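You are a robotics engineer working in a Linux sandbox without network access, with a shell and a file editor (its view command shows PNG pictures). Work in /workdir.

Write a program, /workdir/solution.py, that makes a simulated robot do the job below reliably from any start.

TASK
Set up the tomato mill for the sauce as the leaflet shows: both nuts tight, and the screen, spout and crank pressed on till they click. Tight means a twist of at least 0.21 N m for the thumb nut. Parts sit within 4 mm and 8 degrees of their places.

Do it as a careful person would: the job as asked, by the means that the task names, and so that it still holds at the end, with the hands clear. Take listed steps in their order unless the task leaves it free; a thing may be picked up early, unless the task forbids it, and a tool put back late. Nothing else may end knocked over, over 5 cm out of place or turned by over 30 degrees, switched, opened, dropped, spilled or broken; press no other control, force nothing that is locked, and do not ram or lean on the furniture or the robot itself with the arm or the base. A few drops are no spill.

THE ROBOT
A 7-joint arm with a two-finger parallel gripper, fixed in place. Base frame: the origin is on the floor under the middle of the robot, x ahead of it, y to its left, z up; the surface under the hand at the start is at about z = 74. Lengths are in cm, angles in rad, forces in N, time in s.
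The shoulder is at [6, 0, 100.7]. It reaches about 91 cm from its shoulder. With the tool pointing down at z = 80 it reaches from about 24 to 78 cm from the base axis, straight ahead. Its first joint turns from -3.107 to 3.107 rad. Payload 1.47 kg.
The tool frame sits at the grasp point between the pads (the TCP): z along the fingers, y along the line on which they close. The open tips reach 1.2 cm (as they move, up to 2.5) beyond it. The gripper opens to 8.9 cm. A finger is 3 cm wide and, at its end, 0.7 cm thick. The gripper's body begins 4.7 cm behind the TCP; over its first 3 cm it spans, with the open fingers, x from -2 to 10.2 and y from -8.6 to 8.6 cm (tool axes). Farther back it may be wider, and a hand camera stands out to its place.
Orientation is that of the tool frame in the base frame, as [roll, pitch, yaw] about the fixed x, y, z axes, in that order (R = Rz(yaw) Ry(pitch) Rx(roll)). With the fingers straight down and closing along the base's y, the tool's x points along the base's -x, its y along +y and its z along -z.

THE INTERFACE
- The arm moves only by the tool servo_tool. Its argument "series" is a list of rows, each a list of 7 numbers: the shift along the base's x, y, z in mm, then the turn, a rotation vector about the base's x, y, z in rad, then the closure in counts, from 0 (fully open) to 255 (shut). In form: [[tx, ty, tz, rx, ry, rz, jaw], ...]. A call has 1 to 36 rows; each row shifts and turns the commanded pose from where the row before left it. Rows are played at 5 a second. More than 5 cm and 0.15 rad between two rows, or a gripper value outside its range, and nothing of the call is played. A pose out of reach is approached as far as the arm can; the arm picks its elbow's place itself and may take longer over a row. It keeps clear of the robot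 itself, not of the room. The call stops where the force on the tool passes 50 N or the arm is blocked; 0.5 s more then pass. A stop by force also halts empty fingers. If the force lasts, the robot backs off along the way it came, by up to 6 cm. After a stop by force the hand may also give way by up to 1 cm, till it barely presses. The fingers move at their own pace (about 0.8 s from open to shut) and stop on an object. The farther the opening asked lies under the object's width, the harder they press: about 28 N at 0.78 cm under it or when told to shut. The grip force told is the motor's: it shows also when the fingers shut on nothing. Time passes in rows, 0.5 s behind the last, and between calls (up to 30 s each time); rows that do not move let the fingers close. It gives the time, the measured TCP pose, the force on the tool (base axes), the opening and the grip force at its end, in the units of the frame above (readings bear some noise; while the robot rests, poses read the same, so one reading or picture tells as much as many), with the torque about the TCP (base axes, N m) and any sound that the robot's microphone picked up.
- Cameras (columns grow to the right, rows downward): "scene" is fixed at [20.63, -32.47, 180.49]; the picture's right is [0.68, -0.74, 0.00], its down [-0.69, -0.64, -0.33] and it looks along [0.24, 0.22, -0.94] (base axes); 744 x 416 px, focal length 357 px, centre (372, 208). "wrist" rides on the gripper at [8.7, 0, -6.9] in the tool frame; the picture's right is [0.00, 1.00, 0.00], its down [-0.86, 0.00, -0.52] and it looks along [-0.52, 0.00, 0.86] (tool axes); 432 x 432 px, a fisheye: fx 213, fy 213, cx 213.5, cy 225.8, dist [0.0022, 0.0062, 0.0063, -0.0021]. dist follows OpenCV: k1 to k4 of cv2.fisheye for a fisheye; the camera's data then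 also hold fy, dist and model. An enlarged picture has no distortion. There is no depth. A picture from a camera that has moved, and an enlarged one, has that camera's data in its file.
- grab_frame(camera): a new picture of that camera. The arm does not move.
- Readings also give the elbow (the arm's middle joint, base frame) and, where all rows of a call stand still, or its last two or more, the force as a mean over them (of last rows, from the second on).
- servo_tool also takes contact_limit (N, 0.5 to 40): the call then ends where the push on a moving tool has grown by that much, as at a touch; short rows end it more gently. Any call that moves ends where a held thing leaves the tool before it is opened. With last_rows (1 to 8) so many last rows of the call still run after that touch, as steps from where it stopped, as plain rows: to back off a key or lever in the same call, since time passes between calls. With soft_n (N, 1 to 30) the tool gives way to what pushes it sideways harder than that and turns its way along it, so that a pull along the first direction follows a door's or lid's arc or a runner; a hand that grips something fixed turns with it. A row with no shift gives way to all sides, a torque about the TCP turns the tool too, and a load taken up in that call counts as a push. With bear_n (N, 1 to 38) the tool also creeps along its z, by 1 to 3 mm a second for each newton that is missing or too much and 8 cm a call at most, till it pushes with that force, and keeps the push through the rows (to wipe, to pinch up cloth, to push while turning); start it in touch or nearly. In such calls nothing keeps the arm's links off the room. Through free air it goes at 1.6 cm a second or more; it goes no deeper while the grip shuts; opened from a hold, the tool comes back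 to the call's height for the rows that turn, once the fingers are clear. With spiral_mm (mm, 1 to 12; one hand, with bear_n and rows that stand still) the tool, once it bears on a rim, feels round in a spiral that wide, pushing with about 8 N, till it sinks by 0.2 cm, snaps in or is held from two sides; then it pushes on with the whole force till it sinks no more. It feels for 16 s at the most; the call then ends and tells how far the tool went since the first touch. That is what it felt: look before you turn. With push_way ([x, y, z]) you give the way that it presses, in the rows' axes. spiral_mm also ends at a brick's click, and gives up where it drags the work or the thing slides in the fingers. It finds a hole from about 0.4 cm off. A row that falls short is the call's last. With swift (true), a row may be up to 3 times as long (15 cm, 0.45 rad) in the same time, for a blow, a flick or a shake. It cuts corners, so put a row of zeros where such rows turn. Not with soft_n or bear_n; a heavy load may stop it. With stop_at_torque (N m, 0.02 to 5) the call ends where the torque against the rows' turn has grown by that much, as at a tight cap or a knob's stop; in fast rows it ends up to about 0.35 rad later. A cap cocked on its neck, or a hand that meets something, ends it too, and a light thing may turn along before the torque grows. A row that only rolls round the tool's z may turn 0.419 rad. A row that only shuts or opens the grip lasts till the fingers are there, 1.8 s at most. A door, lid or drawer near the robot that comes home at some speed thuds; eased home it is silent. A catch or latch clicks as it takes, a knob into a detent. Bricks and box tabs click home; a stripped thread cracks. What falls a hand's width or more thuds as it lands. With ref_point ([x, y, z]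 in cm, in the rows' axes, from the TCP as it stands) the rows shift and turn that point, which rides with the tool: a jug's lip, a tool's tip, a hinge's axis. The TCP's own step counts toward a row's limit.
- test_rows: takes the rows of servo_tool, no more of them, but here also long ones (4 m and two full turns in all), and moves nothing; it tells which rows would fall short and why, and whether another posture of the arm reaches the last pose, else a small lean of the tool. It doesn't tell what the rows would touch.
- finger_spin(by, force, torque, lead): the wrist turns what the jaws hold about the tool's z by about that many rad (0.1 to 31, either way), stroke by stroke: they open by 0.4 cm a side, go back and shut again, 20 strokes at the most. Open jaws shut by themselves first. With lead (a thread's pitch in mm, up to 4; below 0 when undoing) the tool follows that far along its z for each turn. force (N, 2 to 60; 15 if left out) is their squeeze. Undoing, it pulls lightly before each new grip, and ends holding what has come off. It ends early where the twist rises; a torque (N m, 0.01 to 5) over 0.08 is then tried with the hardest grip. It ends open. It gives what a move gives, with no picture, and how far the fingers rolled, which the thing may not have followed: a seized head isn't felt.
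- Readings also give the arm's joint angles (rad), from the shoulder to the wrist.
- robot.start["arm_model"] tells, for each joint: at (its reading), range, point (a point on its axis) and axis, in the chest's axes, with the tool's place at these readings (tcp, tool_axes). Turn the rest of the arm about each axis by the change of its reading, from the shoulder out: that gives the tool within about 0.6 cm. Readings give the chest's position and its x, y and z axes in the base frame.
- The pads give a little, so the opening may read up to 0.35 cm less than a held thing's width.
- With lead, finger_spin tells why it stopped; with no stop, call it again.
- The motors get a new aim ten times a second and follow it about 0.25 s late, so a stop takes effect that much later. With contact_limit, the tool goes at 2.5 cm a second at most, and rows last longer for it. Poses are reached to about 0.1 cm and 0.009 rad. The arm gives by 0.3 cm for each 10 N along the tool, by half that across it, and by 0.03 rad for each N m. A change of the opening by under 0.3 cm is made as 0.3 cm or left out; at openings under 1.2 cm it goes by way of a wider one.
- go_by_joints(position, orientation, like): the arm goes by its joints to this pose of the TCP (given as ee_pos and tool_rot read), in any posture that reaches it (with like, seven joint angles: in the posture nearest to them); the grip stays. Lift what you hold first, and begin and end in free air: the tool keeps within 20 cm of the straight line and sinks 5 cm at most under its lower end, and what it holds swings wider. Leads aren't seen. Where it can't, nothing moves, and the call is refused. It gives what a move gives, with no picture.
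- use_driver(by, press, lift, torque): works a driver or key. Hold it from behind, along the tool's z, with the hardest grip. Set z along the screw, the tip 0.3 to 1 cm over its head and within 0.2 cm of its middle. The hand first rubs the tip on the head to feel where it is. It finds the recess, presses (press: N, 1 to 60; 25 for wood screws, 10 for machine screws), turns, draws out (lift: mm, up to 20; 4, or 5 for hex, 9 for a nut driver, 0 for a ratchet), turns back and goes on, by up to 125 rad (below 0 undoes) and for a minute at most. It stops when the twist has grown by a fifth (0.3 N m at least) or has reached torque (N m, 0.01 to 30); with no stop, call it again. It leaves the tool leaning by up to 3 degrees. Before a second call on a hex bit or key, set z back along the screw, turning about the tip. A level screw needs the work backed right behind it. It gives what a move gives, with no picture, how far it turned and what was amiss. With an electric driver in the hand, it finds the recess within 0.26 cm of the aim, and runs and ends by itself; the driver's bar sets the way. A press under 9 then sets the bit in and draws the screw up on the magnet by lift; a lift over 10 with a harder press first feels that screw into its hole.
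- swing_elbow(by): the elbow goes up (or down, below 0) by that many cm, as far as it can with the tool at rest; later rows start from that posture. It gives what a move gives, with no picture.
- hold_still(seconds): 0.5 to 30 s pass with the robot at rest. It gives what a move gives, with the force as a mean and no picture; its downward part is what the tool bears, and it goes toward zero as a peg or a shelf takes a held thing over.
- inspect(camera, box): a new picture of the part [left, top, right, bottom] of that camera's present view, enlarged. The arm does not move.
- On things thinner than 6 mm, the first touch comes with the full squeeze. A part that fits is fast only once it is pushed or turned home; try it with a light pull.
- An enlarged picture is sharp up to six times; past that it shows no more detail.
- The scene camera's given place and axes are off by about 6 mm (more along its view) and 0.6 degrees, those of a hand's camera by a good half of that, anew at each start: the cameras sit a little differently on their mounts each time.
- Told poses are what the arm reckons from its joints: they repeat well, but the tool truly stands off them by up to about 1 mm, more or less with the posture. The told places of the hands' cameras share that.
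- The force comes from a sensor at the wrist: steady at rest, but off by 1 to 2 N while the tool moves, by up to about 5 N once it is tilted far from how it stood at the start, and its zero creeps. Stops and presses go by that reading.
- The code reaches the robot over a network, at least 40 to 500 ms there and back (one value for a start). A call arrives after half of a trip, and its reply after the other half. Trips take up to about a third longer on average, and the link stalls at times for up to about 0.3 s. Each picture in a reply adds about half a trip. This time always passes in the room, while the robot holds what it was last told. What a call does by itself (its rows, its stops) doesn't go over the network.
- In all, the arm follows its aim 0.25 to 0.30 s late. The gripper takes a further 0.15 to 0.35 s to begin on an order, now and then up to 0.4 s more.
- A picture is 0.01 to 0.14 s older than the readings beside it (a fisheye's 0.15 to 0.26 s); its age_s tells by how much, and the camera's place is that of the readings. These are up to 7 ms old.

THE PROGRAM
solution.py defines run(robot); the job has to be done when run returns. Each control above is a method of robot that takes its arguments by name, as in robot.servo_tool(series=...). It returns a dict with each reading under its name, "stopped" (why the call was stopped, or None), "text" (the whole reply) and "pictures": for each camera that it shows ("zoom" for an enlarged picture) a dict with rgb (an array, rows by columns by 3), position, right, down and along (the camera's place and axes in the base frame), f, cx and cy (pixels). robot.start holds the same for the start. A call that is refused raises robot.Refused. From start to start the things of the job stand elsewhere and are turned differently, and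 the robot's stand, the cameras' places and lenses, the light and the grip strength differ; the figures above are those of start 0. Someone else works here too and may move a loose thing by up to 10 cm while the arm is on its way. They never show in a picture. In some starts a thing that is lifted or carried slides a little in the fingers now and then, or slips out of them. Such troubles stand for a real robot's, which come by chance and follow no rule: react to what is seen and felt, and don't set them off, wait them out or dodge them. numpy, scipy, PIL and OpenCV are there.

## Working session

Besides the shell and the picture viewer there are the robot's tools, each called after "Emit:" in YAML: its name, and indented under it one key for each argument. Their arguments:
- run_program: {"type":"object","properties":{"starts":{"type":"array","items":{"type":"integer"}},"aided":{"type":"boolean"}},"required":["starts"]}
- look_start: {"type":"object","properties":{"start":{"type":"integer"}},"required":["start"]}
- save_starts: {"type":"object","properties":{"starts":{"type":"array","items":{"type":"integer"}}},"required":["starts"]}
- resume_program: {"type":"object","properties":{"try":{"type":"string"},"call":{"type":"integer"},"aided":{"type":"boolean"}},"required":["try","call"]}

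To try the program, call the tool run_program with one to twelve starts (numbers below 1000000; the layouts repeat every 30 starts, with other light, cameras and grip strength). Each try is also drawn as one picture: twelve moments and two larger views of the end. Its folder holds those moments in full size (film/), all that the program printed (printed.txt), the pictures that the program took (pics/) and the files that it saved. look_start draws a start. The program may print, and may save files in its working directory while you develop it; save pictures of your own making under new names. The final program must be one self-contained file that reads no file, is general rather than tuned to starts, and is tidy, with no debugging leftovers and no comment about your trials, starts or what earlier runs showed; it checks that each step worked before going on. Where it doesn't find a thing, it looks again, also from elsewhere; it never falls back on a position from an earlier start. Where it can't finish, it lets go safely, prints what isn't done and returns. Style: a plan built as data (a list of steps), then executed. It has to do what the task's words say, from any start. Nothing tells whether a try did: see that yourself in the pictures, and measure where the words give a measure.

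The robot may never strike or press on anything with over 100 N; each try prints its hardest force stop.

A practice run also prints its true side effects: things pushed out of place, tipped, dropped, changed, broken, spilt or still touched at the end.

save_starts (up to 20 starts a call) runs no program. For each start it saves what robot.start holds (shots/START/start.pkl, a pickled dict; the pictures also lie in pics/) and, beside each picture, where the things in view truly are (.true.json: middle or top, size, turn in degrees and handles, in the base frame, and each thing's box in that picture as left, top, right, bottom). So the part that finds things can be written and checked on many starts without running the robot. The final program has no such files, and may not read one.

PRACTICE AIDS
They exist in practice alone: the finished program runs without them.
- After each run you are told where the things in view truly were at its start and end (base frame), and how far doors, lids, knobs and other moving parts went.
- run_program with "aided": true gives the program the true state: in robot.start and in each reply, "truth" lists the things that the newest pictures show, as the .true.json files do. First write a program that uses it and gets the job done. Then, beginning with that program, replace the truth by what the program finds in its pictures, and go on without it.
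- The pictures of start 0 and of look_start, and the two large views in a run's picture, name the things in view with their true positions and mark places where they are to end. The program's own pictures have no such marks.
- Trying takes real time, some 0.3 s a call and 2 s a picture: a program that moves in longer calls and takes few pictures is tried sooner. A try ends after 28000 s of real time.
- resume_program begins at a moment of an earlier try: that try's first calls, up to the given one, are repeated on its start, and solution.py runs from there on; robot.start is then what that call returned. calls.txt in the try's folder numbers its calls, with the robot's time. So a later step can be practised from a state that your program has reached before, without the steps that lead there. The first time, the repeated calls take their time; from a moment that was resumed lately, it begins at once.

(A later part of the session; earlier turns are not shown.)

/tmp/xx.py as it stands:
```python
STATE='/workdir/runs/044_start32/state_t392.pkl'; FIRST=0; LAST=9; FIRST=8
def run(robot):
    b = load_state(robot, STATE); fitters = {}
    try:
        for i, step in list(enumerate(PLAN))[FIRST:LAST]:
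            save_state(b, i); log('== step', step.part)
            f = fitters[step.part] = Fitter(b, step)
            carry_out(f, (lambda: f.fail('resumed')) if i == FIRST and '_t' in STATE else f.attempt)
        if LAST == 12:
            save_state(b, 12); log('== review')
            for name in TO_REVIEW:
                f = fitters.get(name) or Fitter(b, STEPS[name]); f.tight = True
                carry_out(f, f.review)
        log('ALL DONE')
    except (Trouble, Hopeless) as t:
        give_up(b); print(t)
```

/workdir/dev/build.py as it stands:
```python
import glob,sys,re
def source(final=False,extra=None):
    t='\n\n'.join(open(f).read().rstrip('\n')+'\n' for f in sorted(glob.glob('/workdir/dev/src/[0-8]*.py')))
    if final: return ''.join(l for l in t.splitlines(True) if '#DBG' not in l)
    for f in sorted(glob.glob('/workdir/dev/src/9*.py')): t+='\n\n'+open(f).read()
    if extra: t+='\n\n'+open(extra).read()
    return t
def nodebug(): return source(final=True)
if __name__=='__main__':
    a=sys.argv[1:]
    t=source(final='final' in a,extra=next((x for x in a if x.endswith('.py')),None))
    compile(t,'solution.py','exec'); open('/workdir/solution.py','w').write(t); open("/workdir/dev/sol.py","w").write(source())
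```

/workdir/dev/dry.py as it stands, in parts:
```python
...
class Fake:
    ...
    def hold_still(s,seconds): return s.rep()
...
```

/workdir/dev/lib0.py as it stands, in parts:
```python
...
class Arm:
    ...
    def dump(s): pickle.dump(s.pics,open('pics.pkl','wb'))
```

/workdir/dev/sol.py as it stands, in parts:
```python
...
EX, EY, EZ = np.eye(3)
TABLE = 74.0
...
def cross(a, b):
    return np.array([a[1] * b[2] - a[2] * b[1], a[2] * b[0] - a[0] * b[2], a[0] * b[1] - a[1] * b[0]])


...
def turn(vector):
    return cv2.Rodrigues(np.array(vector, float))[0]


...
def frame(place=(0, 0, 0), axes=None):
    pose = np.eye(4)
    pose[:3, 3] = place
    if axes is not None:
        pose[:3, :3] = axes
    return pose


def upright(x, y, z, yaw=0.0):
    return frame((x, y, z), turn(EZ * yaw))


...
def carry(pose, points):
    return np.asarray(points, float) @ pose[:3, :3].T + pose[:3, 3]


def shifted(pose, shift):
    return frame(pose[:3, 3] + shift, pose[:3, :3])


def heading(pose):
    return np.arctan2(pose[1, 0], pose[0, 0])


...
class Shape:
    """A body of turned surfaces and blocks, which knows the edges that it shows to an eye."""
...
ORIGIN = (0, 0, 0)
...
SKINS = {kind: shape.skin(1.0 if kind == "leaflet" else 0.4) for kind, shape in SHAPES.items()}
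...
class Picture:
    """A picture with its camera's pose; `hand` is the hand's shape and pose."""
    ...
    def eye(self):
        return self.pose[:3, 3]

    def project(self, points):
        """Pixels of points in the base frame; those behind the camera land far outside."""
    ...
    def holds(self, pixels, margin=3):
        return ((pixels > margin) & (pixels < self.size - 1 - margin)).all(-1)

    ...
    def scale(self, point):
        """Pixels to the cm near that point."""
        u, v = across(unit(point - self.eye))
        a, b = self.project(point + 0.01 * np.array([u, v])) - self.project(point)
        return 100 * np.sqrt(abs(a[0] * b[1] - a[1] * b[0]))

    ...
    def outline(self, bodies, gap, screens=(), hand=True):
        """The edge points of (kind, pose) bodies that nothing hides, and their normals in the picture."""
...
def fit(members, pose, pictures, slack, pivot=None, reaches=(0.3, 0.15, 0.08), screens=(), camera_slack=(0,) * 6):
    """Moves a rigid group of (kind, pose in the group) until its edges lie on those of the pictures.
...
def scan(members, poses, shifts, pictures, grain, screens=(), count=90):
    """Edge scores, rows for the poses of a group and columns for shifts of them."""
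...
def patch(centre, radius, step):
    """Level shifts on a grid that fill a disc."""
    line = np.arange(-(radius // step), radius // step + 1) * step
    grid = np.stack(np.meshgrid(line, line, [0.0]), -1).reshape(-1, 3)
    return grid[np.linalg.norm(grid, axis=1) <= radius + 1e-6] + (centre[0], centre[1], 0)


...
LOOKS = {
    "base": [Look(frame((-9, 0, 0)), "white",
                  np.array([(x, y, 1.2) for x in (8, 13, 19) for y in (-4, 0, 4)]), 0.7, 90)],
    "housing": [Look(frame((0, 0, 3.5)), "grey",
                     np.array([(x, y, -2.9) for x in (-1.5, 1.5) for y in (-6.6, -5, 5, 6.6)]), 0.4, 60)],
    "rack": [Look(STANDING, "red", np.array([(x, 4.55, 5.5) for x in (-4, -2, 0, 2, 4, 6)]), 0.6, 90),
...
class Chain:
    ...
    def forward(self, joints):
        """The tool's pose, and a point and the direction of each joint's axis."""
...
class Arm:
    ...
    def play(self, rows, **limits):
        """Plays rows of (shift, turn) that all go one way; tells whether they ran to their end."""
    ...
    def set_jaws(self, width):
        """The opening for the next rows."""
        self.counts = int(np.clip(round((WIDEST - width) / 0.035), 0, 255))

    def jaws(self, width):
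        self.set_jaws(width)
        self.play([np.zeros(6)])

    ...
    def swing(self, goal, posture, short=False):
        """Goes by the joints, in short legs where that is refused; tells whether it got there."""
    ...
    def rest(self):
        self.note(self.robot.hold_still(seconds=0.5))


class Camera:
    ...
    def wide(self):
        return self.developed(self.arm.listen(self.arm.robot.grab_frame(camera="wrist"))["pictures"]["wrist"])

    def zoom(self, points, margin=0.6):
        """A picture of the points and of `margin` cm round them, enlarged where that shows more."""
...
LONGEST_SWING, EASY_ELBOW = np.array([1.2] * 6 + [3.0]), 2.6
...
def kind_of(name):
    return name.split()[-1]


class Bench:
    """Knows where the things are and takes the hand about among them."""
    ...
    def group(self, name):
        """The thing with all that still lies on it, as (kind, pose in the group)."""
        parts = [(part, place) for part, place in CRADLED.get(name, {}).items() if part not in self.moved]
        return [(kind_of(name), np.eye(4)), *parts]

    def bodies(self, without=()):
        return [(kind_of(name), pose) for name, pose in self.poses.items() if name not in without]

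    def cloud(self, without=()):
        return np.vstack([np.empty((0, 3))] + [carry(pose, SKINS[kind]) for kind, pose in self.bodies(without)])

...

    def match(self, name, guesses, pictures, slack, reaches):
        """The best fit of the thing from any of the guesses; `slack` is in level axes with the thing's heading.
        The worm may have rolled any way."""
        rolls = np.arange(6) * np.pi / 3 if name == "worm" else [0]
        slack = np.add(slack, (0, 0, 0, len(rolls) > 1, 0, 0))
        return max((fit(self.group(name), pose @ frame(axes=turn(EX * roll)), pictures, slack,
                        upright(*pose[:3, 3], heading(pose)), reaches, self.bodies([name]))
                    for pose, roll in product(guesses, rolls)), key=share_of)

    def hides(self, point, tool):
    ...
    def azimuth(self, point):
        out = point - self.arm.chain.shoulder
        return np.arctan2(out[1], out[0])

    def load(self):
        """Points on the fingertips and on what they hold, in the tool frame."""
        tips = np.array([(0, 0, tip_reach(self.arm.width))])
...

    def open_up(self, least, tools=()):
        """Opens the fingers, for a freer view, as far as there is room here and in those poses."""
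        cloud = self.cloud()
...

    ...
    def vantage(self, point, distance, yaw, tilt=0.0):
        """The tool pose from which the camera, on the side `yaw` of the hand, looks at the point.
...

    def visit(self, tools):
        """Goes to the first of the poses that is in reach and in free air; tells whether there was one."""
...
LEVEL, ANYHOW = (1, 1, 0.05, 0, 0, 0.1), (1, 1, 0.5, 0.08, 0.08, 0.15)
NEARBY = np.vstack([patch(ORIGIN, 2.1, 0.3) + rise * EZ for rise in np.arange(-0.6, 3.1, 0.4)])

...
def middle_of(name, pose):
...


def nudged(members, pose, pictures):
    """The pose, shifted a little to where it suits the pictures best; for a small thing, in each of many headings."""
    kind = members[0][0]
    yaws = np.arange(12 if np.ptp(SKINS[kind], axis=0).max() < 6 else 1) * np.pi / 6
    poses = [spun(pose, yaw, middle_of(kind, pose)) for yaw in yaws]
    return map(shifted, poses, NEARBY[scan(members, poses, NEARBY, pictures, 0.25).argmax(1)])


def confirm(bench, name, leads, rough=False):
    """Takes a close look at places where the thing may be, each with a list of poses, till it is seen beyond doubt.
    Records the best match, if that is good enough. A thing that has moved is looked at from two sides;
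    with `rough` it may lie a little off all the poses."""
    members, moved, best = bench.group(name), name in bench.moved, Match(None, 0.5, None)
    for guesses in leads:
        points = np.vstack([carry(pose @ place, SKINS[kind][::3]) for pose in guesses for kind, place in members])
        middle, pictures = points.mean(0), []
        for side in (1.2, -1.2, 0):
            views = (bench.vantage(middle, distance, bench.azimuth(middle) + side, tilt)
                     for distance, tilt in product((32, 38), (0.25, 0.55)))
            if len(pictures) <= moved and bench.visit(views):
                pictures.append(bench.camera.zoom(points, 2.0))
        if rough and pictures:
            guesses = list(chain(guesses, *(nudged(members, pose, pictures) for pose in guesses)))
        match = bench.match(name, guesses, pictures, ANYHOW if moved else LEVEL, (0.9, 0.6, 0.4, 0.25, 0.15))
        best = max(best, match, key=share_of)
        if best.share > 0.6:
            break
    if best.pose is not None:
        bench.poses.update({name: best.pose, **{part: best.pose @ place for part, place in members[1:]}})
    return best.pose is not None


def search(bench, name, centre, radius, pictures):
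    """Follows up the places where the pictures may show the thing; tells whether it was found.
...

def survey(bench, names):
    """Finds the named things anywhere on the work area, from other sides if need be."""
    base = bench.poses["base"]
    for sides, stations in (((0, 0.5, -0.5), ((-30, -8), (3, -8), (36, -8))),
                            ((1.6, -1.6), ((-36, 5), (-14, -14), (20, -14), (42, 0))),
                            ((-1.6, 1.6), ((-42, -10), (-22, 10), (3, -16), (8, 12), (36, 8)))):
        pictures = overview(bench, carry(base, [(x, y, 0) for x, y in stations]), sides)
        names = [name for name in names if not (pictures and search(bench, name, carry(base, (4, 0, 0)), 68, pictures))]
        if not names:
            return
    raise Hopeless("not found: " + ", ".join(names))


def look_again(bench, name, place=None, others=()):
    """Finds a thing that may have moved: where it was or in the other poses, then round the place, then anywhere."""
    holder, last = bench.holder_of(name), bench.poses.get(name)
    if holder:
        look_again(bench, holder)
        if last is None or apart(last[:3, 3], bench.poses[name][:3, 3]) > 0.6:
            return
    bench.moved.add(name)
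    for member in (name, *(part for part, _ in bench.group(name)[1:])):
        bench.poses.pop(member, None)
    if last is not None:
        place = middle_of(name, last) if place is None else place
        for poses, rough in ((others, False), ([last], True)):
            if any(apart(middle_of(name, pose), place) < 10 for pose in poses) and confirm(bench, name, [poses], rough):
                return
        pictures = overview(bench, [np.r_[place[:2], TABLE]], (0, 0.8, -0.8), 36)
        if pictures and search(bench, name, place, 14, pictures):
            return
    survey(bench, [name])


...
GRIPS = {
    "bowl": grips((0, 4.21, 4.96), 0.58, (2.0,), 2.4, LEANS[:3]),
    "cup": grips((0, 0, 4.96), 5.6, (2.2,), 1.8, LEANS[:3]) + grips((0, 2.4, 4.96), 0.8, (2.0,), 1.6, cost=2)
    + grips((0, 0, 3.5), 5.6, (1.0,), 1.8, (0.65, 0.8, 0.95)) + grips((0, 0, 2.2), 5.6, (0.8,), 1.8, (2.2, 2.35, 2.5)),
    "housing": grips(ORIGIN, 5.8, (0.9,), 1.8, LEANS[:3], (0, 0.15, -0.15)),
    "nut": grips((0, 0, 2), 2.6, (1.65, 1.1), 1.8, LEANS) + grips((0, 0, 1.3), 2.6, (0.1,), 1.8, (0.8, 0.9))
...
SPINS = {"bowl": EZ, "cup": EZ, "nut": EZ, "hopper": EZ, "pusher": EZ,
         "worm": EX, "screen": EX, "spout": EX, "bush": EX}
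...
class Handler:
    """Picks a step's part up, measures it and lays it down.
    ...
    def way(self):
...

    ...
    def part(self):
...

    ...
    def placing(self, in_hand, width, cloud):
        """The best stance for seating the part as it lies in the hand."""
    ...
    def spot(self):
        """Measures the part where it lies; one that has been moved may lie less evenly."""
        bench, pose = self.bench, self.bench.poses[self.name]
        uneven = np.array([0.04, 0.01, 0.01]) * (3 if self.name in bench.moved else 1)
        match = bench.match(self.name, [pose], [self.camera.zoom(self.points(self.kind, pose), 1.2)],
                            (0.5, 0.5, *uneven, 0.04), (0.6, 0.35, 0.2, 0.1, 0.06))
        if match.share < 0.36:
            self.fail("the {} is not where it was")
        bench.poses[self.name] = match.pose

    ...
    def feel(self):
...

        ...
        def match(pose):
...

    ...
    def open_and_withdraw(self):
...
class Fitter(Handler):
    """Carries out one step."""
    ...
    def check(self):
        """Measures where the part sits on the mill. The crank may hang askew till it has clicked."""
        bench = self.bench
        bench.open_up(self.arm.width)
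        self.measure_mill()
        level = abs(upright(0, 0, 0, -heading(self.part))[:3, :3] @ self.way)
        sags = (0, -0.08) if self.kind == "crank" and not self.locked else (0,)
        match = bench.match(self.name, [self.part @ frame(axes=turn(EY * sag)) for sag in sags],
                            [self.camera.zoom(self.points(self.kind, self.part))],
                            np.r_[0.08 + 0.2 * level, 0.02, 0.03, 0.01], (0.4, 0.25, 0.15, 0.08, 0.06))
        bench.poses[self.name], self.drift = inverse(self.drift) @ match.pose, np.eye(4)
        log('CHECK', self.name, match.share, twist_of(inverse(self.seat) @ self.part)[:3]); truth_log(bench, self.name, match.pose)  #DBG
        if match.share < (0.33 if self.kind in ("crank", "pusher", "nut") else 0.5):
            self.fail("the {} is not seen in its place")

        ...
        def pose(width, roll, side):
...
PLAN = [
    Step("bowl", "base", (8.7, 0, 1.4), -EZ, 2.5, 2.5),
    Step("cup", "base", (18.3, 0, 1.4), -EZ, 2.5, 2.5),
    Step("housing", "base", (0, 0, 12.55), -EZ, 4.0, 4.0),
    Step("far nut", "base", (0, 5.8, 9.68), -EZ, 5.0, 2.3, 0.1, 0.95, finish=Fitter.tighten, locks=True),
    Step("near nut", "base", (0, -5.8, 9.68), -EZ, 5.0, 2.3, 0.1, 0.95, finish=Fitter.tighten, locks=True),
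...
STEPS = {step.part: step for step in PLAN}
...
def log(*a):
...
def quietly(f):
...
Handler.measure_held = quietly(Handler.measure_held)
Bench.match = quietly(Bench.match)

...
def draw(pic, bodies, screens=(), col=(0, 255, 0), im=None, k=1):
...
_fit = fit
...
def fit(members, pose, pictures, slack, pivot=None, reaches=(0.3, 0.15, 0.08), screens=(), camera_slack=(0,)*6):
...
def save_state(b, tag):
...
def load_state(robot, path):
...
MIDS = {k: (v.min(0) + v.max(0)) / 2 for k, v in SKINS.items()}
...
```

```bash
cd /workdir/dev; grep "^ fit\|place" ../runs/048_start67/log.txt | cut -c1-150; ls ../runs/048_start67/fits | head -50 | tr '\n' ' '
```

```text
place [52.45 38.43 86.71] [63.28 32.44 79.05]
 fit1 screen share 0.29 [48.48 40.77 87.43] yaw -30.5 moved [7.89 0.18 0.89] [-0.03 -0.02 -0.86]  n11 first 0.26
 fit2 screen share 0.33 [48.31 33.23 73.99] yaw 60.4 moved [-0.72  0.37 -3.64] [ 0.03 -1.47  0.35]  n2 first 0.33
 fit3 screen share 0.34 [57.78 41.74 78.02] yaw -119.5 moved [ 0.18 -0.3   0.39] [ 0.05 -1.66  0.5 ]  n2 first 0.34
 fit4 screen share 0.36 [65.09 27.03 78.18] yaw 57.4 moved [-0.26 -0.84  0.56] [-0.23 -4.27 -2.56]  n2 first 0.32
 fit5 screen share 0.22 [49.8  43.21 77.43] yaw -19.8 moved [ 0.23  0.12 -0.2 ] [-0.    6.13 -1.81]  n2 first 0.22
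 fit6 screen share 0.26 [45.99 38.22 75.05] yaw -38.0 moved [10.13 -2.21 -0.42] [-17.23  -4.38 159.13]  n4 first 0.16
 fit7 screen share 0.12 [69.34  3.88 77.11] yaw 95.0 moved [ 0.02  0.41 -0.52] [-0.03  1.36 -0.96]  n2 first 0.12
 fit8 screen share 0.18 [78.88 21.66 78.36] yaw 156.8 moved [ 0.49 -0.32  0.73] [ 0.06 -1.78  0.78]  n2 first 0.18
 fit9 screen share 0.00 [83.49 64.52 77.64] yaw 138.0 moved [0. 0. 0.] [-0.  0.  0.]  n1 first 0.00
 fit10 screen share 0.22 [74.16 52.74 75.91] yaw 156.1 moved [ 0.06 -2.07 -1.74] [ 0.37 -2.23  6.04]  n2 first 0.16
 fit11 screen share 0.33 [57.48 41.87 78.3 ] yaw -119.8 moved [0.36 0.46 0.68] [-0.01 -2.18  0.23]  n2 first 0.32
 fit12 screen share 0.20 [64.02  7.18 76.07] yaw 42.6 moved [ 0.68  0.64 -1.57] [ -0.92  -4.99 -11.33]  n2 first 0.20
 fit13 screen share 0.00 [85.57 62.08 77.64] yaw 126.0 moved [-0.  0. -0.] [ 0. -0. -0.]  n1 first 0.00
 fit14 screen share 0.11 [66.1   6.64 79.35] yaw 55.5 moved [0.45 1.93 1.97] [ -0.85 -21.49  -4.45]  n2 first 0.11
 fit15 screen share 0.14 [68.87  6.97 77.21] yaw -5.0 moved [ 0.08  0.5  -0.43] [-0.39 -4.46 -5.  ]  n2 first 0.14
 fit16 screen share 0.23 [38.87 73.35 80.04] yaw -38.8 moved [-0.18  1.72  2.41] [-0.14  0.3  -2.75]  n2 first 0.15
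001.jpg 001.pkl 002.jpg 002.pkl 003.jpg 003.pkl 004.jpg 004.pkl 005.jpg 005.pkl 006.jpg 006.pkl 007.jpg 007.pkl 008.jpg 008.pkl 009.pkl 010.jpg 010.pkl 011.jpg 011.pkl 012.jpg 012.pkl 013.pkl 014.jpg 014.pkl 015.jpg 015.pkl 016.jpg 016.pkl 
```

```bash
cd /workdir/runs; for r in 0[2-4]*; do if [ -f $r/log.txt ] && ! grep -q DROPPED $r/log.txt; then grep -n -B3 "TROUBLE.*\(slipped\|left the tool\)" $r/log.txt | grep -v "^--" | sed "s/^/$r /" | cut -c1-210 | sed 's/ F \[.*T \[[^]]*\]//' ; fi; done | head -60; cd ../dev; cat > /tmp/xs.py <<'E'
def keep(pics, name):
    pickle.dump([dict({k: v for k, v in vars(p).items() if k not in ('cache', 'hand', 'rgb')}, rgb=p.rgb.astype(np.uint8), blocks=p.hand[0].blocks, tool=p.hand[1]) for p in pics], open(name, 'wb'))
def run(robot):
    b = load_state(robot, '/workdir/runs/048_start67/state_t347.pkl')
    h = Handler(b, STEPS['screen']); place = middle_of('screen', h.part); b.held = None; b.poses.pop('screen'); h.open_and_withdraw(); b.open_up(b.arm.width)
    point = np.r_[place[:2], TABLE + 3]; wide, zoom = [], []
    for side, tilt in ((0, 0.54), (1.2, 0.25), (-1.2, 0.25), (2.4, 0.1), (-2.4, 0.1)):
        if b.visit(b.vantage(point, d, b.azimuth(point) + side, tilt) for d in (36, 32, 40)):
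            wide.append(b.camera.wide()); zoom.append(b.camera.zoom(patch(point, 14, 2) + point[2] * EZ)); log(side, tilt)
    keep(wide, 'wide.pkl'); keep(zoom, 'zoom.pkl'); log(place)
E
python3 build.py /tmp/xs.py
```

```text
033_start7 256-  #221 servo t476 r905 [0.  0.  4.5]  [10.08 66.63 83.14] w 2.800 27.800  
033_start7 257-  #222 go_by t478 r909   [10.13 66.66 96.05] w 2.800 27.800 [ 1.47  0.77  0.07  0.94 -0.04  1.43 -0.04] 
033_start7 258-  #223 go_by t481 r913   [26.32 55.09 97.51] w 0.000 18.600 [ 1.19  0.4   0.04  1.49 -0.02  1.25  1.42] heard: thud | stopped: the held thing left the too
033_start7 259:TROUBLE the arm was stopped on its way: the held thing left the tool; the commanded pose is now the measured one
042_start52 424-  #405 servo t917 r1265 [0. 0. 0.]  [57.61 -4.7  87.15] w 3.480 27.900  mean force: [-0.07, 0.09, -0.4]
042_start52 425-  #406 servo t919 r1268 [ 0.61 -2.23 -0.02] {'contact_limit': 15} [58.2  -7.   87.15] w 3.480 27.800  
042_start52 426-  #407 go_by t922 r1275   [ 55.28 -12.34  87.94] w 0.000 22.300 [-0.29  0.24  0.03  2.01  0.04  0.92 -0.13] stopped: the held thing left the tool; the co
042_start52 427:TROUBLE the arm was stopped on its way: the held thing left the tool; the commanded pose is now the measured one
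044_start32 409-  #388 servo t903 r1663 [-0.    0.   -4.48] {'contact_limit': 5} [32.91 26.98 79.02] w 3.670 0.000  
044_start32 410-  #389 servo t904 r1665 [0. 0. 0.]  [32.93 26.99 79.04] w 2.210 28.400  mean force: [-0.15, -0.03, 0.09]
044_start32 411-  #390 servo t906 r1667 [ 0.   -0.01  6.  ] {'contact_limit': 15} [32.97 26.96 82.75] w 0.000 22.900  stopped in row 9: the held thing left the tool; the
044_start32 412:TROUBLE the bush has slipped out of the fingers
```

Emit:
resume_program:
  try: "046_start67"
  call: 347

```text
start 67: the program ran to its end; ended at 944 s after 26 calls; force stops 0; side effects: none; picture: runs/049_start67/film.png
truly, at the start (base frame, cm): mill housing middle [22.5, 62.9, 78.3], turned -41.0 degrees; mill worm middle [77.1, 33.7, 79.0], turned 20.0 degrees; spacer bush middle [8.2, 43.8, 77.0], turned -59.0 degrees; hopper middle [69.0, 10.7, 77.7], turned -5.0 degrees; tomato pusher middle [29.5, 24.7, 79.4], turned -67.0 degrees; pulp bowl middle [51.6, 14.3, 76.5], turned 5.0 degrees; skin cup middle [38.3, 30.4, 76.5], turned -154.0 degrees; thumb nut middle [31.2, 34.2, 75.0], turned 100.0 degrees; thumb nut middle [9.9, 66.6, 75.0], turned -140.0 degrees; cone screen middle [68.5, 29.1, 79.1], turned 121.0 degrees; skin spout middle [78.6, 22.6, 79.0], turned 136.0 degrees; mill crank middle [2.3, 50.0, 77.1], turned 44.0 degrees
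truly, at the end (base frame, cm): mill housing middle [38.0, 46.4, 87.4], turned 64.0 degrees; mill worm middle [40.5, 45.0, 86.5], turned 57.0 degrees; spacer bush middle [8.2, 43.8, 77.0], turned -59.0 degrees; hopper middle [69.0, 10.7, 77.7], turned -5.0 degrees; tomato pusher middle [29.5, 24.7, 79.4], turned -67.0 degrees; pulp bowl middle [46.6, 41.6, 77.9], turned 34.0 degrees; skin cup middle [55.0, 36.8, 77.9], turned 161.0 degrees; thumb nut middle [36.1, 40.8, 84.7], turned 8.0 degrees; cone screen middle [61.4, 32.9, 79.8], turned 107.0 degrees; skin spout middle [78.6, 22.7, 79.0], turned 71.0 degrees; mill crank middle [2.3, 50.0, 77.1], turned 44.0 degrees; drying rack middle [75.1, 29.6, 76.3], turned -33.0 degrees; leaflet middle [59.0, 69.0, 87.3], turned -29.0 degrees
```

```bash
cd /workdir/dev; cat >> src/9_dbg.py <<'E'

def keep(pics, name):
    pickle.dump([dict({k: v for k, v in vars(p).items() if k not in ('cache', 'hand', 'rgb')}, rgb=p.rgb.astype(np.uint8), blocks=p.hand[0].blocks, tool=p.hand[1]) for p in pics], open(name, 'wb'))
def unkeep(name):
    ps = []
    for k in pickle.load(open(name, 'rb')):
        p = Picture.__new__(Picture); vars(p).update(k); p.rgb = k['rgb'].astype(np.float32); p.cache = {}
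        sh = Shape(); sh.blocks = k['blocks']; p.hand = (sh, k['tool']); ps.append(p)
    return ps
E
python3 build.py; cat ../runs/049_start67/log.txt | grep -v "#"; cat > /tmp/e1.py <<'E'
import os; os.chdir('/tmp')
exec(open('/workdir/dev/sol.py').read())
b=load_state(None,'/workdir/runs/048_start67/state_t347.pkl'); b.poses.pop('screen')
Z=unkeep('/workdir/runs/049_start67/zoom.pkl'); W=unkeep('/workdir/runs/049_start67/wide.pkl')
print([(p.rgb.shape,p.dist is None,round(p.scale(np.array([58,35,78.])),1)) for p in Z])
cv2.imwrite('/tmp/m0.png',np.vstack([np.hstack([cv2.resize(draw(p,[x for x in b.bodies() if x[0]!='leaflet']),(400,400)) for p in P[:4]]) for P in (W,Z)]))
E
python3 /tmp/e1.py
```

```text
0 0.540
1.200 0.250
-1.200 0.250
2.400 0.100
-2.400 0.100
[56.45 36.16 86.73]
[((432, 432, 3), True, np.float64(15.1)), ((432, 432, 3), True, np.float64(14.4)), ((432, 432, 3), True, np.float64(15.2)), ((432, 432, 3), True, np.float64(13.9)), ((432, 432, 3), True, np.float64(14.3))]
```

View /tmp/m0.png

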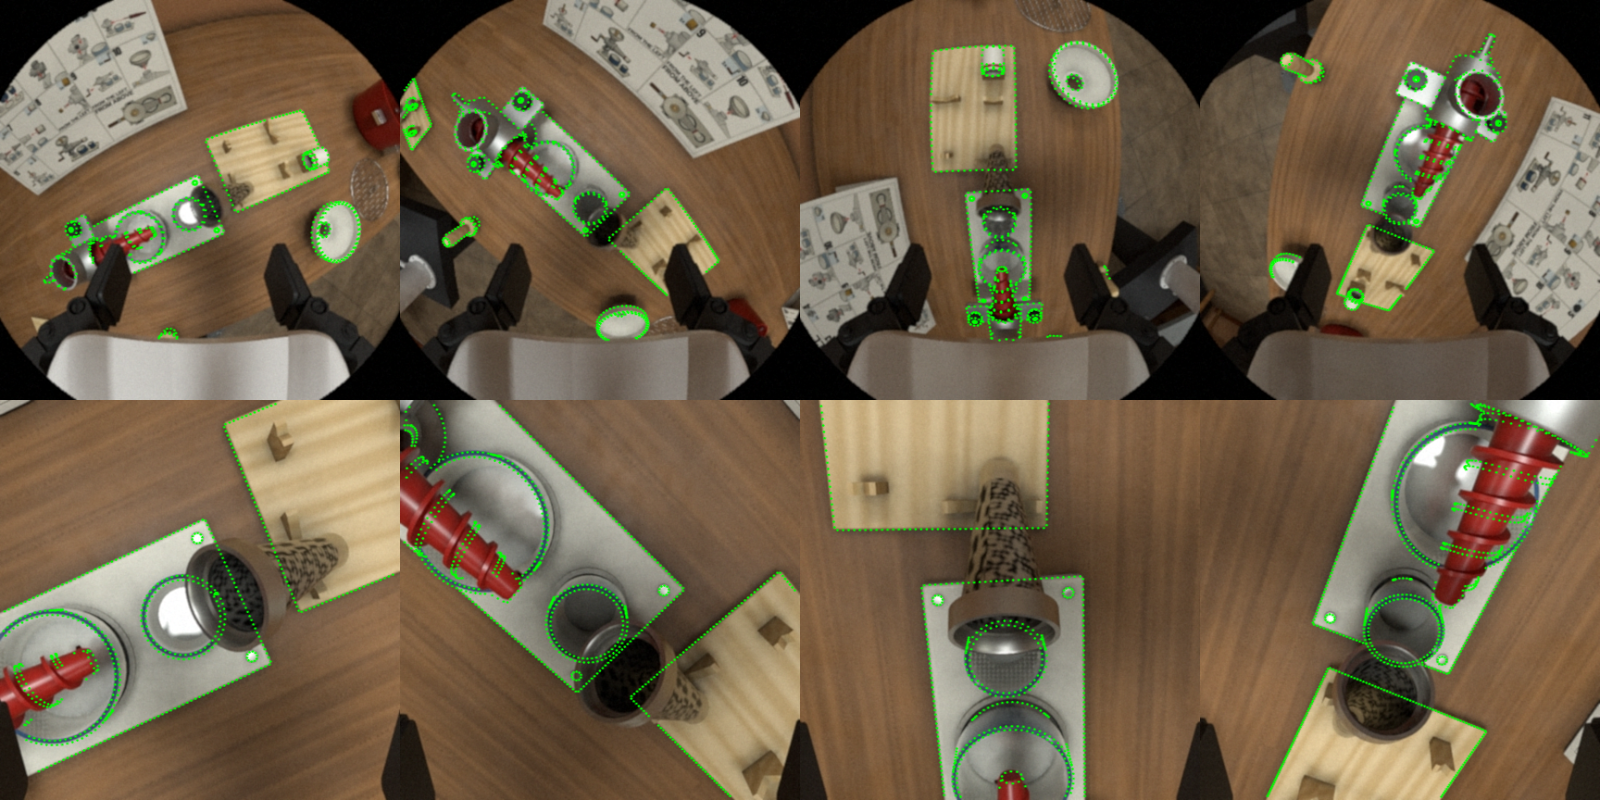

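```bash
cd /workdir/dev; cat > /tmp/e1.py <<'E'
import os; os.chdir('/tmp')
exec(open('/workdir/dev/sol.py').read())
b=load_state(None,'/workdir/runs/048_start67/state_t347.pkl'); b.poses.pop('screen')
Z=unkeep('/workdir/runs/049_start67/zoom.pkl')[:int(sys.argv[1])]
place=np.array([56.45,36.16,0]); kind='screen'; grain=float(sys.argv[2]); mid=SKINS[kind].mean(0)
R=(0.9,0.6,0.4,0.25,0.15)
if sys.argv[3]=='1':
  for p in Z:
    pts,nor=p.outline([x for x in b.bodies() if x[0]!='leaflet'],0.1); px=p.project(pts); ok=p.holds(px)
    m=np.zeros(p.rgb.shape[:2],np.uint8)
    for u,v in px[ok]: cv2.circle(m,(int(u),int(v)),2,1,-1)
    p.rgb=cv2.inpaint(p.rgb.astype(np.uint8),m,2,cv2.INPAINT_TELEA).astype(np.float32) if 0 else p.rgb
    p.mask=m
t=time.time()
step=1.2*grain/6.2
poses=[upright(0,0,0,yaw)@frame(axes=turn(EY*pitch))@frame(-mid) for pitch in np.arange(-4,5)*0.17 for yaw in np.arange(36)*np.pi/18]
cube=np.stack(np.meshgrid(*[np.arange(-4,5)*1.1*grain]*2,TABLE+np.arange(2,9.5,1.1*grain)),-1).reshape(-1,3)
found=[]
for tile in patch(place,10,9.9*grain):
    s=scan([(kind,np.eye(4))],poses,cube+tile,Z,grain,count=50)
    for i in np.argsort(-s.max(1))[:4]: found.append((s[i].max(),shifted(poses[i],(cube+tile)[s[i].argmax()])))
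print(len(poses),len(cube),len(found)//4,time.time()-t)
for sc,p in sorted(found,key=lambda x:-x[0])[:10]:
    m=_fit([(kind,np.eye(4))],p,Z,ANYHOW,frame(carry(p,mid)),R,b.bodies())
    print(round(sc,3),carry(p,MIDS[kind]),p[:3,0],'|',round(m.share,2),carry(m.pose,MIDS[kind]),m.pose[:3,0])
E
export OMP_NUM_THREADS=1; python3 /tmp/e1.py 3 0.6 0 > /tmp/o1 & python3 /tmp/e1.py 5 0.6 0; wait; cat /tmp/o1; nproc
```

```text
324 972 9 96.74689769744873
0.368 [61.49 32.89 79.61] [ 0.67 -0.39 -0.63] | 0.68 [61.43 32.92 79.64] [ 0.65 -0.39 -0.65]
0.293 [61.37 32.06 79.61] [ 0.6  -0.5  -0.63] | 0.45 [61.32 32.62 79.66] [ 0.63 -0.44 -0.64]
0.284 [61.49 32.23 78.95] [ 0.67 -0.39 -0.63] | 0.68 [61.43 32.92 79.64] [ 0.65 -0.39 -0.65]
0.279 [61.37 32.72 78.95] [ 0.6  -0.5  -0.63] | 0.67 [61.43 32.92 79.64] [ 0.65 -0.39 -0.65]
0.274 [55.   36.77 75.73] [-0.49 -0.85 -0.17] | 0.3 [55.33 36.47 74.59] [-0.49 -0.86 -0.16]
0.268 [61.58 33.75 79.61] [ 0.73 -0.27 -0.63] | 0.66 [61.44 32.93 79.64] [ 0.65 -0.39 -0.65]
0.265 [61.48 31.96 80.5 ] [ 0.67 -0.56 -0.49] | 0.39 [61.39 32.36 79.77] [ 0.63 -0.47 -0.61]
0.26 [62.28 32.16 80.5 ] [ 0.76 -0.44 -0.49] | 0.67 [61.44 32.92 79.65] [ 0.65 -0.39 -0.65]
0.252 [62.28 32.82 79.84] [ 0.76 -0.44 -0.49] | 0.68 [61.43 32.92 79.64] [ 0.65 -0.39 -0.65]
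0.248 [55.26 36.87 75.73] [ 0.49  0.85 -0.17] | 0.39 [55.29 36.59 74.72] [ 0.49  0.86 -0.17]
324 972 9 57.66334867477417
0.362 [61.49 32.89 78.95] [ 0.67 -0.39 -0.63] | 0.66 [61.44 32.92 79.66] [ 0.65 -0.39 -0.65]
0.332 [55.   36.77 75.73] [-0.49 -0.85 -0.17] | 0.4 [55.73 36.3  74.31] [-0.49 -0.86 -0.16]
0.32 [61.49 32.23 77.63] [ 0.67 -0.39 -0.63] | 0.29 [61.4  32.85 77.25] [ 0.66 -0.32 -0.69]
0.304 [55.26 37.53 79.69] [ 0.49  0.85 -0.17] | 0.33 [55.2  37.51 79.34] [ 0.49  0.86 -0.17]
0.3 [61.37 32.06 78.29] [ 0.6  -0.5  -0.63] | 0.34 [61.28 32.38 79.72] [ 0.62 -0.48 -0.62]
0.28 [54.77 36.93 75.73] [-0.63 -0.76 -0.17] | 0.31 [55.17 36.33 75.9 ] [-0.49 -0.86 -0.16]
0.276 [53.22 35.5  80.27] [-0.78  0.   -0.63] | 0.26 [52.85 35.55 80.08] [-0.85  0.06 -0.52]
0.274 [61.37 32.72 78.95] [ 0.6  -0.5  -0.63] | 0.66 [61.44 32.92 79.66] [ 0.65 -0.39 -0.65]
0.266 [62.28 32.16 79.84] [ 0.76 -0.44 -0.49] | 0.5 [61.47 32.73 79.8 ] [ 0.66 -0.42 -0.63]
0.257 [61.48 31.3  79.84] [ 0.67 -0.56 -0.49] | 0.3 [61.78 31.52 79.98] [ 0.67 -0.57 -0.48]
1
```

```bash
cd /workdir/dev; cp -r src src_046; cat > /tmp/ed.py <<'E'
def sub(f, pairs):
    p=f'/workdir/dev/src/{f}.py'; s=open(p).read()
    for a,b in pairs:
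        assert s.count(a)==1,(f,a,s.count(a))
        s=s.replace(a,b)
    open(p,'w').write(s)
E
cat > /tmp/p1.py <<'E'
exec(open('/tmp/ed.py').read())
sub('5_bench',[('''    def match(self, name, guesses, pictures, slack, reaches):
        """The best fit of the thing from any of the guesses; `slack` is in level axes with the thing's heading.
        The worm may have rolled any way."""
        rolls = np.arange(6) * np.pi / 3 if name == "worm" else [0]
        slack = np.add(slack, (0, 0, 0, len(rolls) > 1, 0, 0))
        return max((fit(self.group(name), pose @ frame(axes=turn(EX * roll)), pictures, slack,
                        upright(*pose[:3, 3], heading(pose)), reaches, self.bodies([name]))
                    for pose, roll in product(guesses, rolls)), key=share_of)
''','''    def matches(self, name, guesses, pictures, slack, reaches):
        """The fits of the thing from all the guesses, the best first; `slack` is in level axes with the thing's
        heading. The worm may have rolled any way."""
        rolls = np.arange(6) * np.pi / 3 if name == "worm" else [0]
        slack = np.add(slack, (0, 0, 0, len(rolls) > 1, 0, 0))
        return sorted((fit(self.group(name), pose @ frame(axes=turn(EX * roll)), pictures, slack,
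                           upright(*pose[:3, 3], heading(pose)), reaches, self.bodies([name]))
                       for pose, roll in product(guesses, rolls)), key=share_of, reverse=True)

    def credible(self, name, pose, pictures):
        """Whether the thing can be in that pose: over the table, fairly in view, and not the double of another."""
        body = kind_of(name), pose
        points = carry(pose, SKINS[body[0]])
        seen, whole = (sum(len(picture.outline([body], 0.3, screens)[0]) for picture in pictures)
                       for screens in (self.bodies([name]), ()))
        shared = cKDTree(self.cloud([name])).query(points, distance_upper_bound=0.3)[0] < 0.3
        return points[:, 2].min() > TABLE - 0.8 and seen > 0.3 * whole and shared.mean() < 0.7
''')])
sub('8_work',[('''        match = bench.match(self.name, [pose], [self.camera.zoom(self.points(self.kind, pose), 1.2)],
                            (0.5, 0.5, *uneven, 0.04), (0.6, 0.35, 0.2, 0.1, 0.06))
''','''        match = bench.matches(self.name, [pose], [self.camera.zoom(self.points(self.kind, pose), 1.2)],
                              (0.5, 0.5, *uneven, 0.04), (0.6, 0.35, 0.2, 0.1, 0.06))[0]
'''),('''        match = bench.match(self.name, [self.part @ frame(axes=turn(EY * sag)) for sag in sags],
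                            [self.camera.zoom(self.points(self.kind, self.part))],
                            np.r_[0.08 + 0.2 * level, 0.02, 0.03, 0.01], (0.4, 0.25, 0.15, 0.08, 0.06))
''','''        match = bench.matches(self.name, [self.part @ frame(axes=turn(EY * sag)) for sag in sags],
                              [self.camera.zoom(self.points(self.kind, self.part))],
                              np.r_[0.08 + 0.2 * level, 0.02, 0.03, 0.01], (0.4, 0.25, 0.15, 0.08, 0.06))[0]
''')])
sub('9_dbg',[('Bench.match = quietly(Bench.match)','Bench.matches = quietly(Bench.matches)')])
sub('6_survey',[('''        match = bench.match(name, guesses, pictures, ANYHOW if moved else LEVEL, (0.9, 0.6, 0.4, 0.25, 0.15))
        best = max(best, match, key=share_of)
''','''        matches = bench.matches(name, guesses, pictures, ANYHOW if moved else LEVEL, FROM_AFAR)
        best = next((match for match in matches
                     if match.share > best.share and bench.credible(name, match.pose, pictures)), best)
'''),
('NEARBY = np','FROM_AFAR = (0.9, 0.6, 0.4, 0.25, 0.15)\nNEARBY = np'),
('''    yaws = np.arange(12 if np.ptp(SKINS[kind], axis=0).max() < 6 else 1) * np.pi / 6
''','''    yaws = np.arange(12 if size_of(kind) < 6 else 1) * np.pi / 6
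'''),
('''def nudged(''','''def size_of(kind):
    return np.ptp(SKINS[kind], axis=0).max()


def nudged('''),
('''def survey(bench, names):''','''def attitudes(kind, step):
    """Poses that touch the table with the thing's middle over the origin, their turns `step` apart:
    all that are not too high for a turned part, those near the usual rest for another."""
    if kind in SPINS:
        turns = [turn(EZ * yaw) @ turn(EY * pitch) @ turn(cross(SPINS[kind], EX) * np.pi / 2)
                 for pitch in np.arange(-1.5, 1.55, step) for yaw in np.arange(0, 2 * np.pi, step / np.cos(pitch))]
    else:
        turns = [turn(EZ * yaw) @ turn(tilt) @ LOOKS[kind][0].rest[:3, :3]
                 for yaw, tilt in product(np.arange(0, 2 * np.pi, step), patch(ORIGIN, 0.5, step))]
    for axes in turns:
        points = SKINS[kind] @ axes.T
        middle, lowest = points.mean(0), points[:, 2].min()
        if middle[2] - lowest < 8:
            yield frame((-middle[0], -middle[1], TABLE - lowest), axes)


def rummage(bench, name, place):
    """Searches round the place, by edges alone, for a part that may have come to rest anyhow on other things."""
    kind, point = kind_of(name), np.r_[place[:2], TABLE + 3]
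    pictures = [bench.camera.zoom(patch(point, 14, 2) + point[2] * EZ)
                for side, tilt in ((0, 0.54), (1.2, 0.25), (-1.2, 0.25), (2.4, 0.1))
                if bench.visit(bench.vantage(point, far, bench.azimuth(point) + side, tilt) for far in (36, 32, 40))]
    if not pictures:
        return False
    grain = np.clip(0.07 * size_of(kind), 0.3, 0.7)
    poses, line = list(attitudes(kind, 3.3 * grain / size_of(kind))), np.arange(0, 8, 1.2 * grain)
    block, scored = np.array(list(product(line - 4, line - 4, line))), []
    for shifts in block + patch(point, 12, 8)[:, None]:
        scores = scan(bench.group(name), poses, shifts, pictures, grain, count=50)
        scored += [(scores[i].max(), shifted(poses[i], shifts[scores[i].argmax()]))
                   for i in np.argsort(-scores.max(1))[:6]]
    guesses = [pose for _, pose in sorted(scored, key=lambda item: -item[0])[:24]]
    keep(pictures, f'rummage{bench.arm.robot.n}.pkl'); save_state(bench, f'r{bench.arm.robot.n}'); log('RUMMAGE', name, point, len(poses), np.sort([s for s, _ in scored])[-4:])  #DBG
    leads = ([match.pose] for match in bench.matches(name, guesses, pictures, ANYHOW, FROM_AFAR)
             if match.share > 0.36 and bench.credible(name, match.pose, pictures))
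    return confirm(bench, name, list(islice(leads, 3)), True)


def survey(bench, names):'''),
('''        if pictures and search(bench, name, place, 14, pictures):
            return
''','''        if pictures and search(bench, name, place, 14, pictures) or name in GRIPS and rummage(bench, name, place):
            return
'''),
])
E
python3 /tmp/p1.py; grep -n "bench.match(\|\.match(" src/*.py x*.py dry.py; python3 build.py; python3 - <<'E'
exec(open('/workdir/dev/sol.py').read())
for k in GRIPS:
    g=np.clip(0.07*size_of(k),.3,.7); st=3.3*g/size_of(k); n=len(list(attitudes(k,st))); m=len(np.arange(0,8,1.2*g))**3*9
    print(k,round(size_of(k),1),round(g,2),round(st,2),n,m,round(n*m*60*4*42e-9),'s')
E
```

```text
bowl 9.0 0.63 0.23 242 11979 29 s
cup 5.6 0.39 0.23 242 52488 128 s
housing 14.8 0.7 0.16 1517 9000 138 s
nut 2.6 0.3 0.39 89 109503 98 s
worm 23.0 0.7 0.1 860 9000 78 s
screen 12.4 0.7 0.19 373 9000 34 s
spout 4.2 0.3 0.24 232 109503 256 s
bush 2.2 0.3 0.45 64 109503 71 s
crank 9.3 0.65 0.23 364 11979 44 s
hopper 12.0 0.7 0.19 346 9000 31 s
pusher 10.8 0.7 0.21 284 9000 26 s
```

```bash
cd /workdir/dev; sed -i 's/grain = np.clip(0.07 \* size_of(kind), 0.3, 0.7)/grain = np.clip(0.085 * size_of(kind), 0.3, 0.7)/' src/6_survey.py; ./mk 048_start67 t347 8 "FIRST=6"
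```

```text
== state t347 at call 347
```

Emit:
resume_program:
  try: "046_start67"
  call: 347

```text
start 67: the program ran to its end; ended at 1144 s after 112 calls; force stops 0; side effects: none; picture: runs/050_start67/film.png
truly, at the start (base frame, cm): mill housing middle [22.5, 62.9, 78.3], turned -41.0 degrees; mill worm middle [77.1, 33.7, 79.0], turned 20.0 degrees; spacer bush middle [8.2, 43.8, 77.0], turned -59.0 degrees; hopper middle [69.0, 10.7, 77.7], turned -5.0 degrees; tomato pusher middle [29.5, 24.7, 79.4], turned -67.0 degrees; pulp bowl middle [51.6, 14.3, 76.5], turned 5.0 degrees; skin cup middle [38.3, 30.4, 76.5], turned -154.0 degrees; thumb nut middle [31.2, 34.2, 75.0], turned 100.0 degrees; thumb nut middle [9.9, 66.6, 75.0], turned -140.0 degrees; cone screen middle [68.5, 29.1, 79.1], turned 121.0 degrees; skin spout middle [78.6, 22.6, 79.0], turned 136.0 degrees; mill crank middle [2.3, 50.0, 77.1], turned 44.0 degrees
truly, at the end (base frame, cm): mill housing middle [38.0, 46.4, 87.4], turned 73.0 degrees; hopper middle [69.0, 10.7, 77.7], turned -5.0 degrees; tomato pusher middle [29.5, 24.7, 79.4], turned -67.0 degrees; pulp bowl middle [46.6, 41.6, 77.9], turned 34.0 degrees; skin cup middle [55.0, 36.8, 77.9], turned 162.0 degrees; thumb nut middle [41.9, 50.9, 84.7], turned 49.0 degrees; thumb nut middle [36.1, 40.8, 84.7], turned 8.0 degrees; cone screen middle [46.8, 41.4, 86.6], turned 60.0 degrees; skin spout middle [53.0, 37.9, 86.6], turned -120.0 degrees; mill crank middle [2.3, 50.0, 77.1], turned 44.0 degrees; drying rack middle [75.1, 29.6, 76.3], turned -33.0 degrees; leaflet middle [59.0, 69.0, 87.3], turned -29.0 degrees
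screen: resumed
```

```bash
cd /workdir/dev; cat > x6.py <<'E'
RNG = None; DROP = {}
def let_go(self):
    b, arm = self.bench, self.arm
    arm.set_jaws(arm.width + 1.2); a = RNG.uniform(0, 6.3)
    arm.play([np.r_[0.25 * np.cos(a), 0.25 * np.sin(a), 0.2, 0, 0, 0]] * 5); arm.jaws(0); arm.robot.hold_still(seconds=2)
    arm.robot.grab_frame(camera='scene')
    log('DROPPED', self.name, DROP.pop(self.name), self.part[:3, 3], [(t['centre'], t['tilt']) for t in arm.robot.truth or [] if self.kind in t['name'] and 'rest' not in t['name']])
    self.feel()
_bring = Fitter.bring
def bring(self):
    b, arm = self.bench, self.arm
    if self.name in DROP:
        f = DROP[self.name]
        if f < 0: arm.line(shifted(arm.aim, 5 * f * EZ))
        else:
            st = self.placing(b.in_hand, arm.width, b.cloud([self.name]))
            route = np.array([arm.joints, *b.route(st.path[0], st.postures[0])])
            d = np.r_[0, np.cumsum([np.linalg.norm((arm.chain.forward(p)[0] - arm.chain.forward(q)[0])[:3, 3]) + 1e-3 for p, q in zip(route, route[1:])])]
            q = np.array([np.interp(f * d[-1], d, c) for c in route.T])
            for p in [*route[1:][d[1:] < f * d[-1]], q]:
                for j in np.linspace(arm.joints, p, int((abs(p - arm.joints) / LONGEST_SWING).max()) + 2)[1:]: arm.swing(arm.chain.forward(j)[0], j)
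        let_go(self)
    _bring(self)
Fitter.bring = bring
_run = run
def run(robot):
    global RNG
    RNG = np.random.default_rng(int(robot.start['pictures']['wrist']['rgb'].sum()) + SEED)
    for i in RNG.choice(POOL, COUNT, replace=False): DROP[PLAN[i].part] = round(RNG.uniform(-0.5, 0.9), 2)
    log('PLANNED', DROP); _run(robot)
E
{ echo "SEED=0; POOL=list(range(12)); COUNT=4"; cat x6.py; } > /tmp/xx.py; python3 build.py /tmp/xx.py
```

```text
(no output)
```

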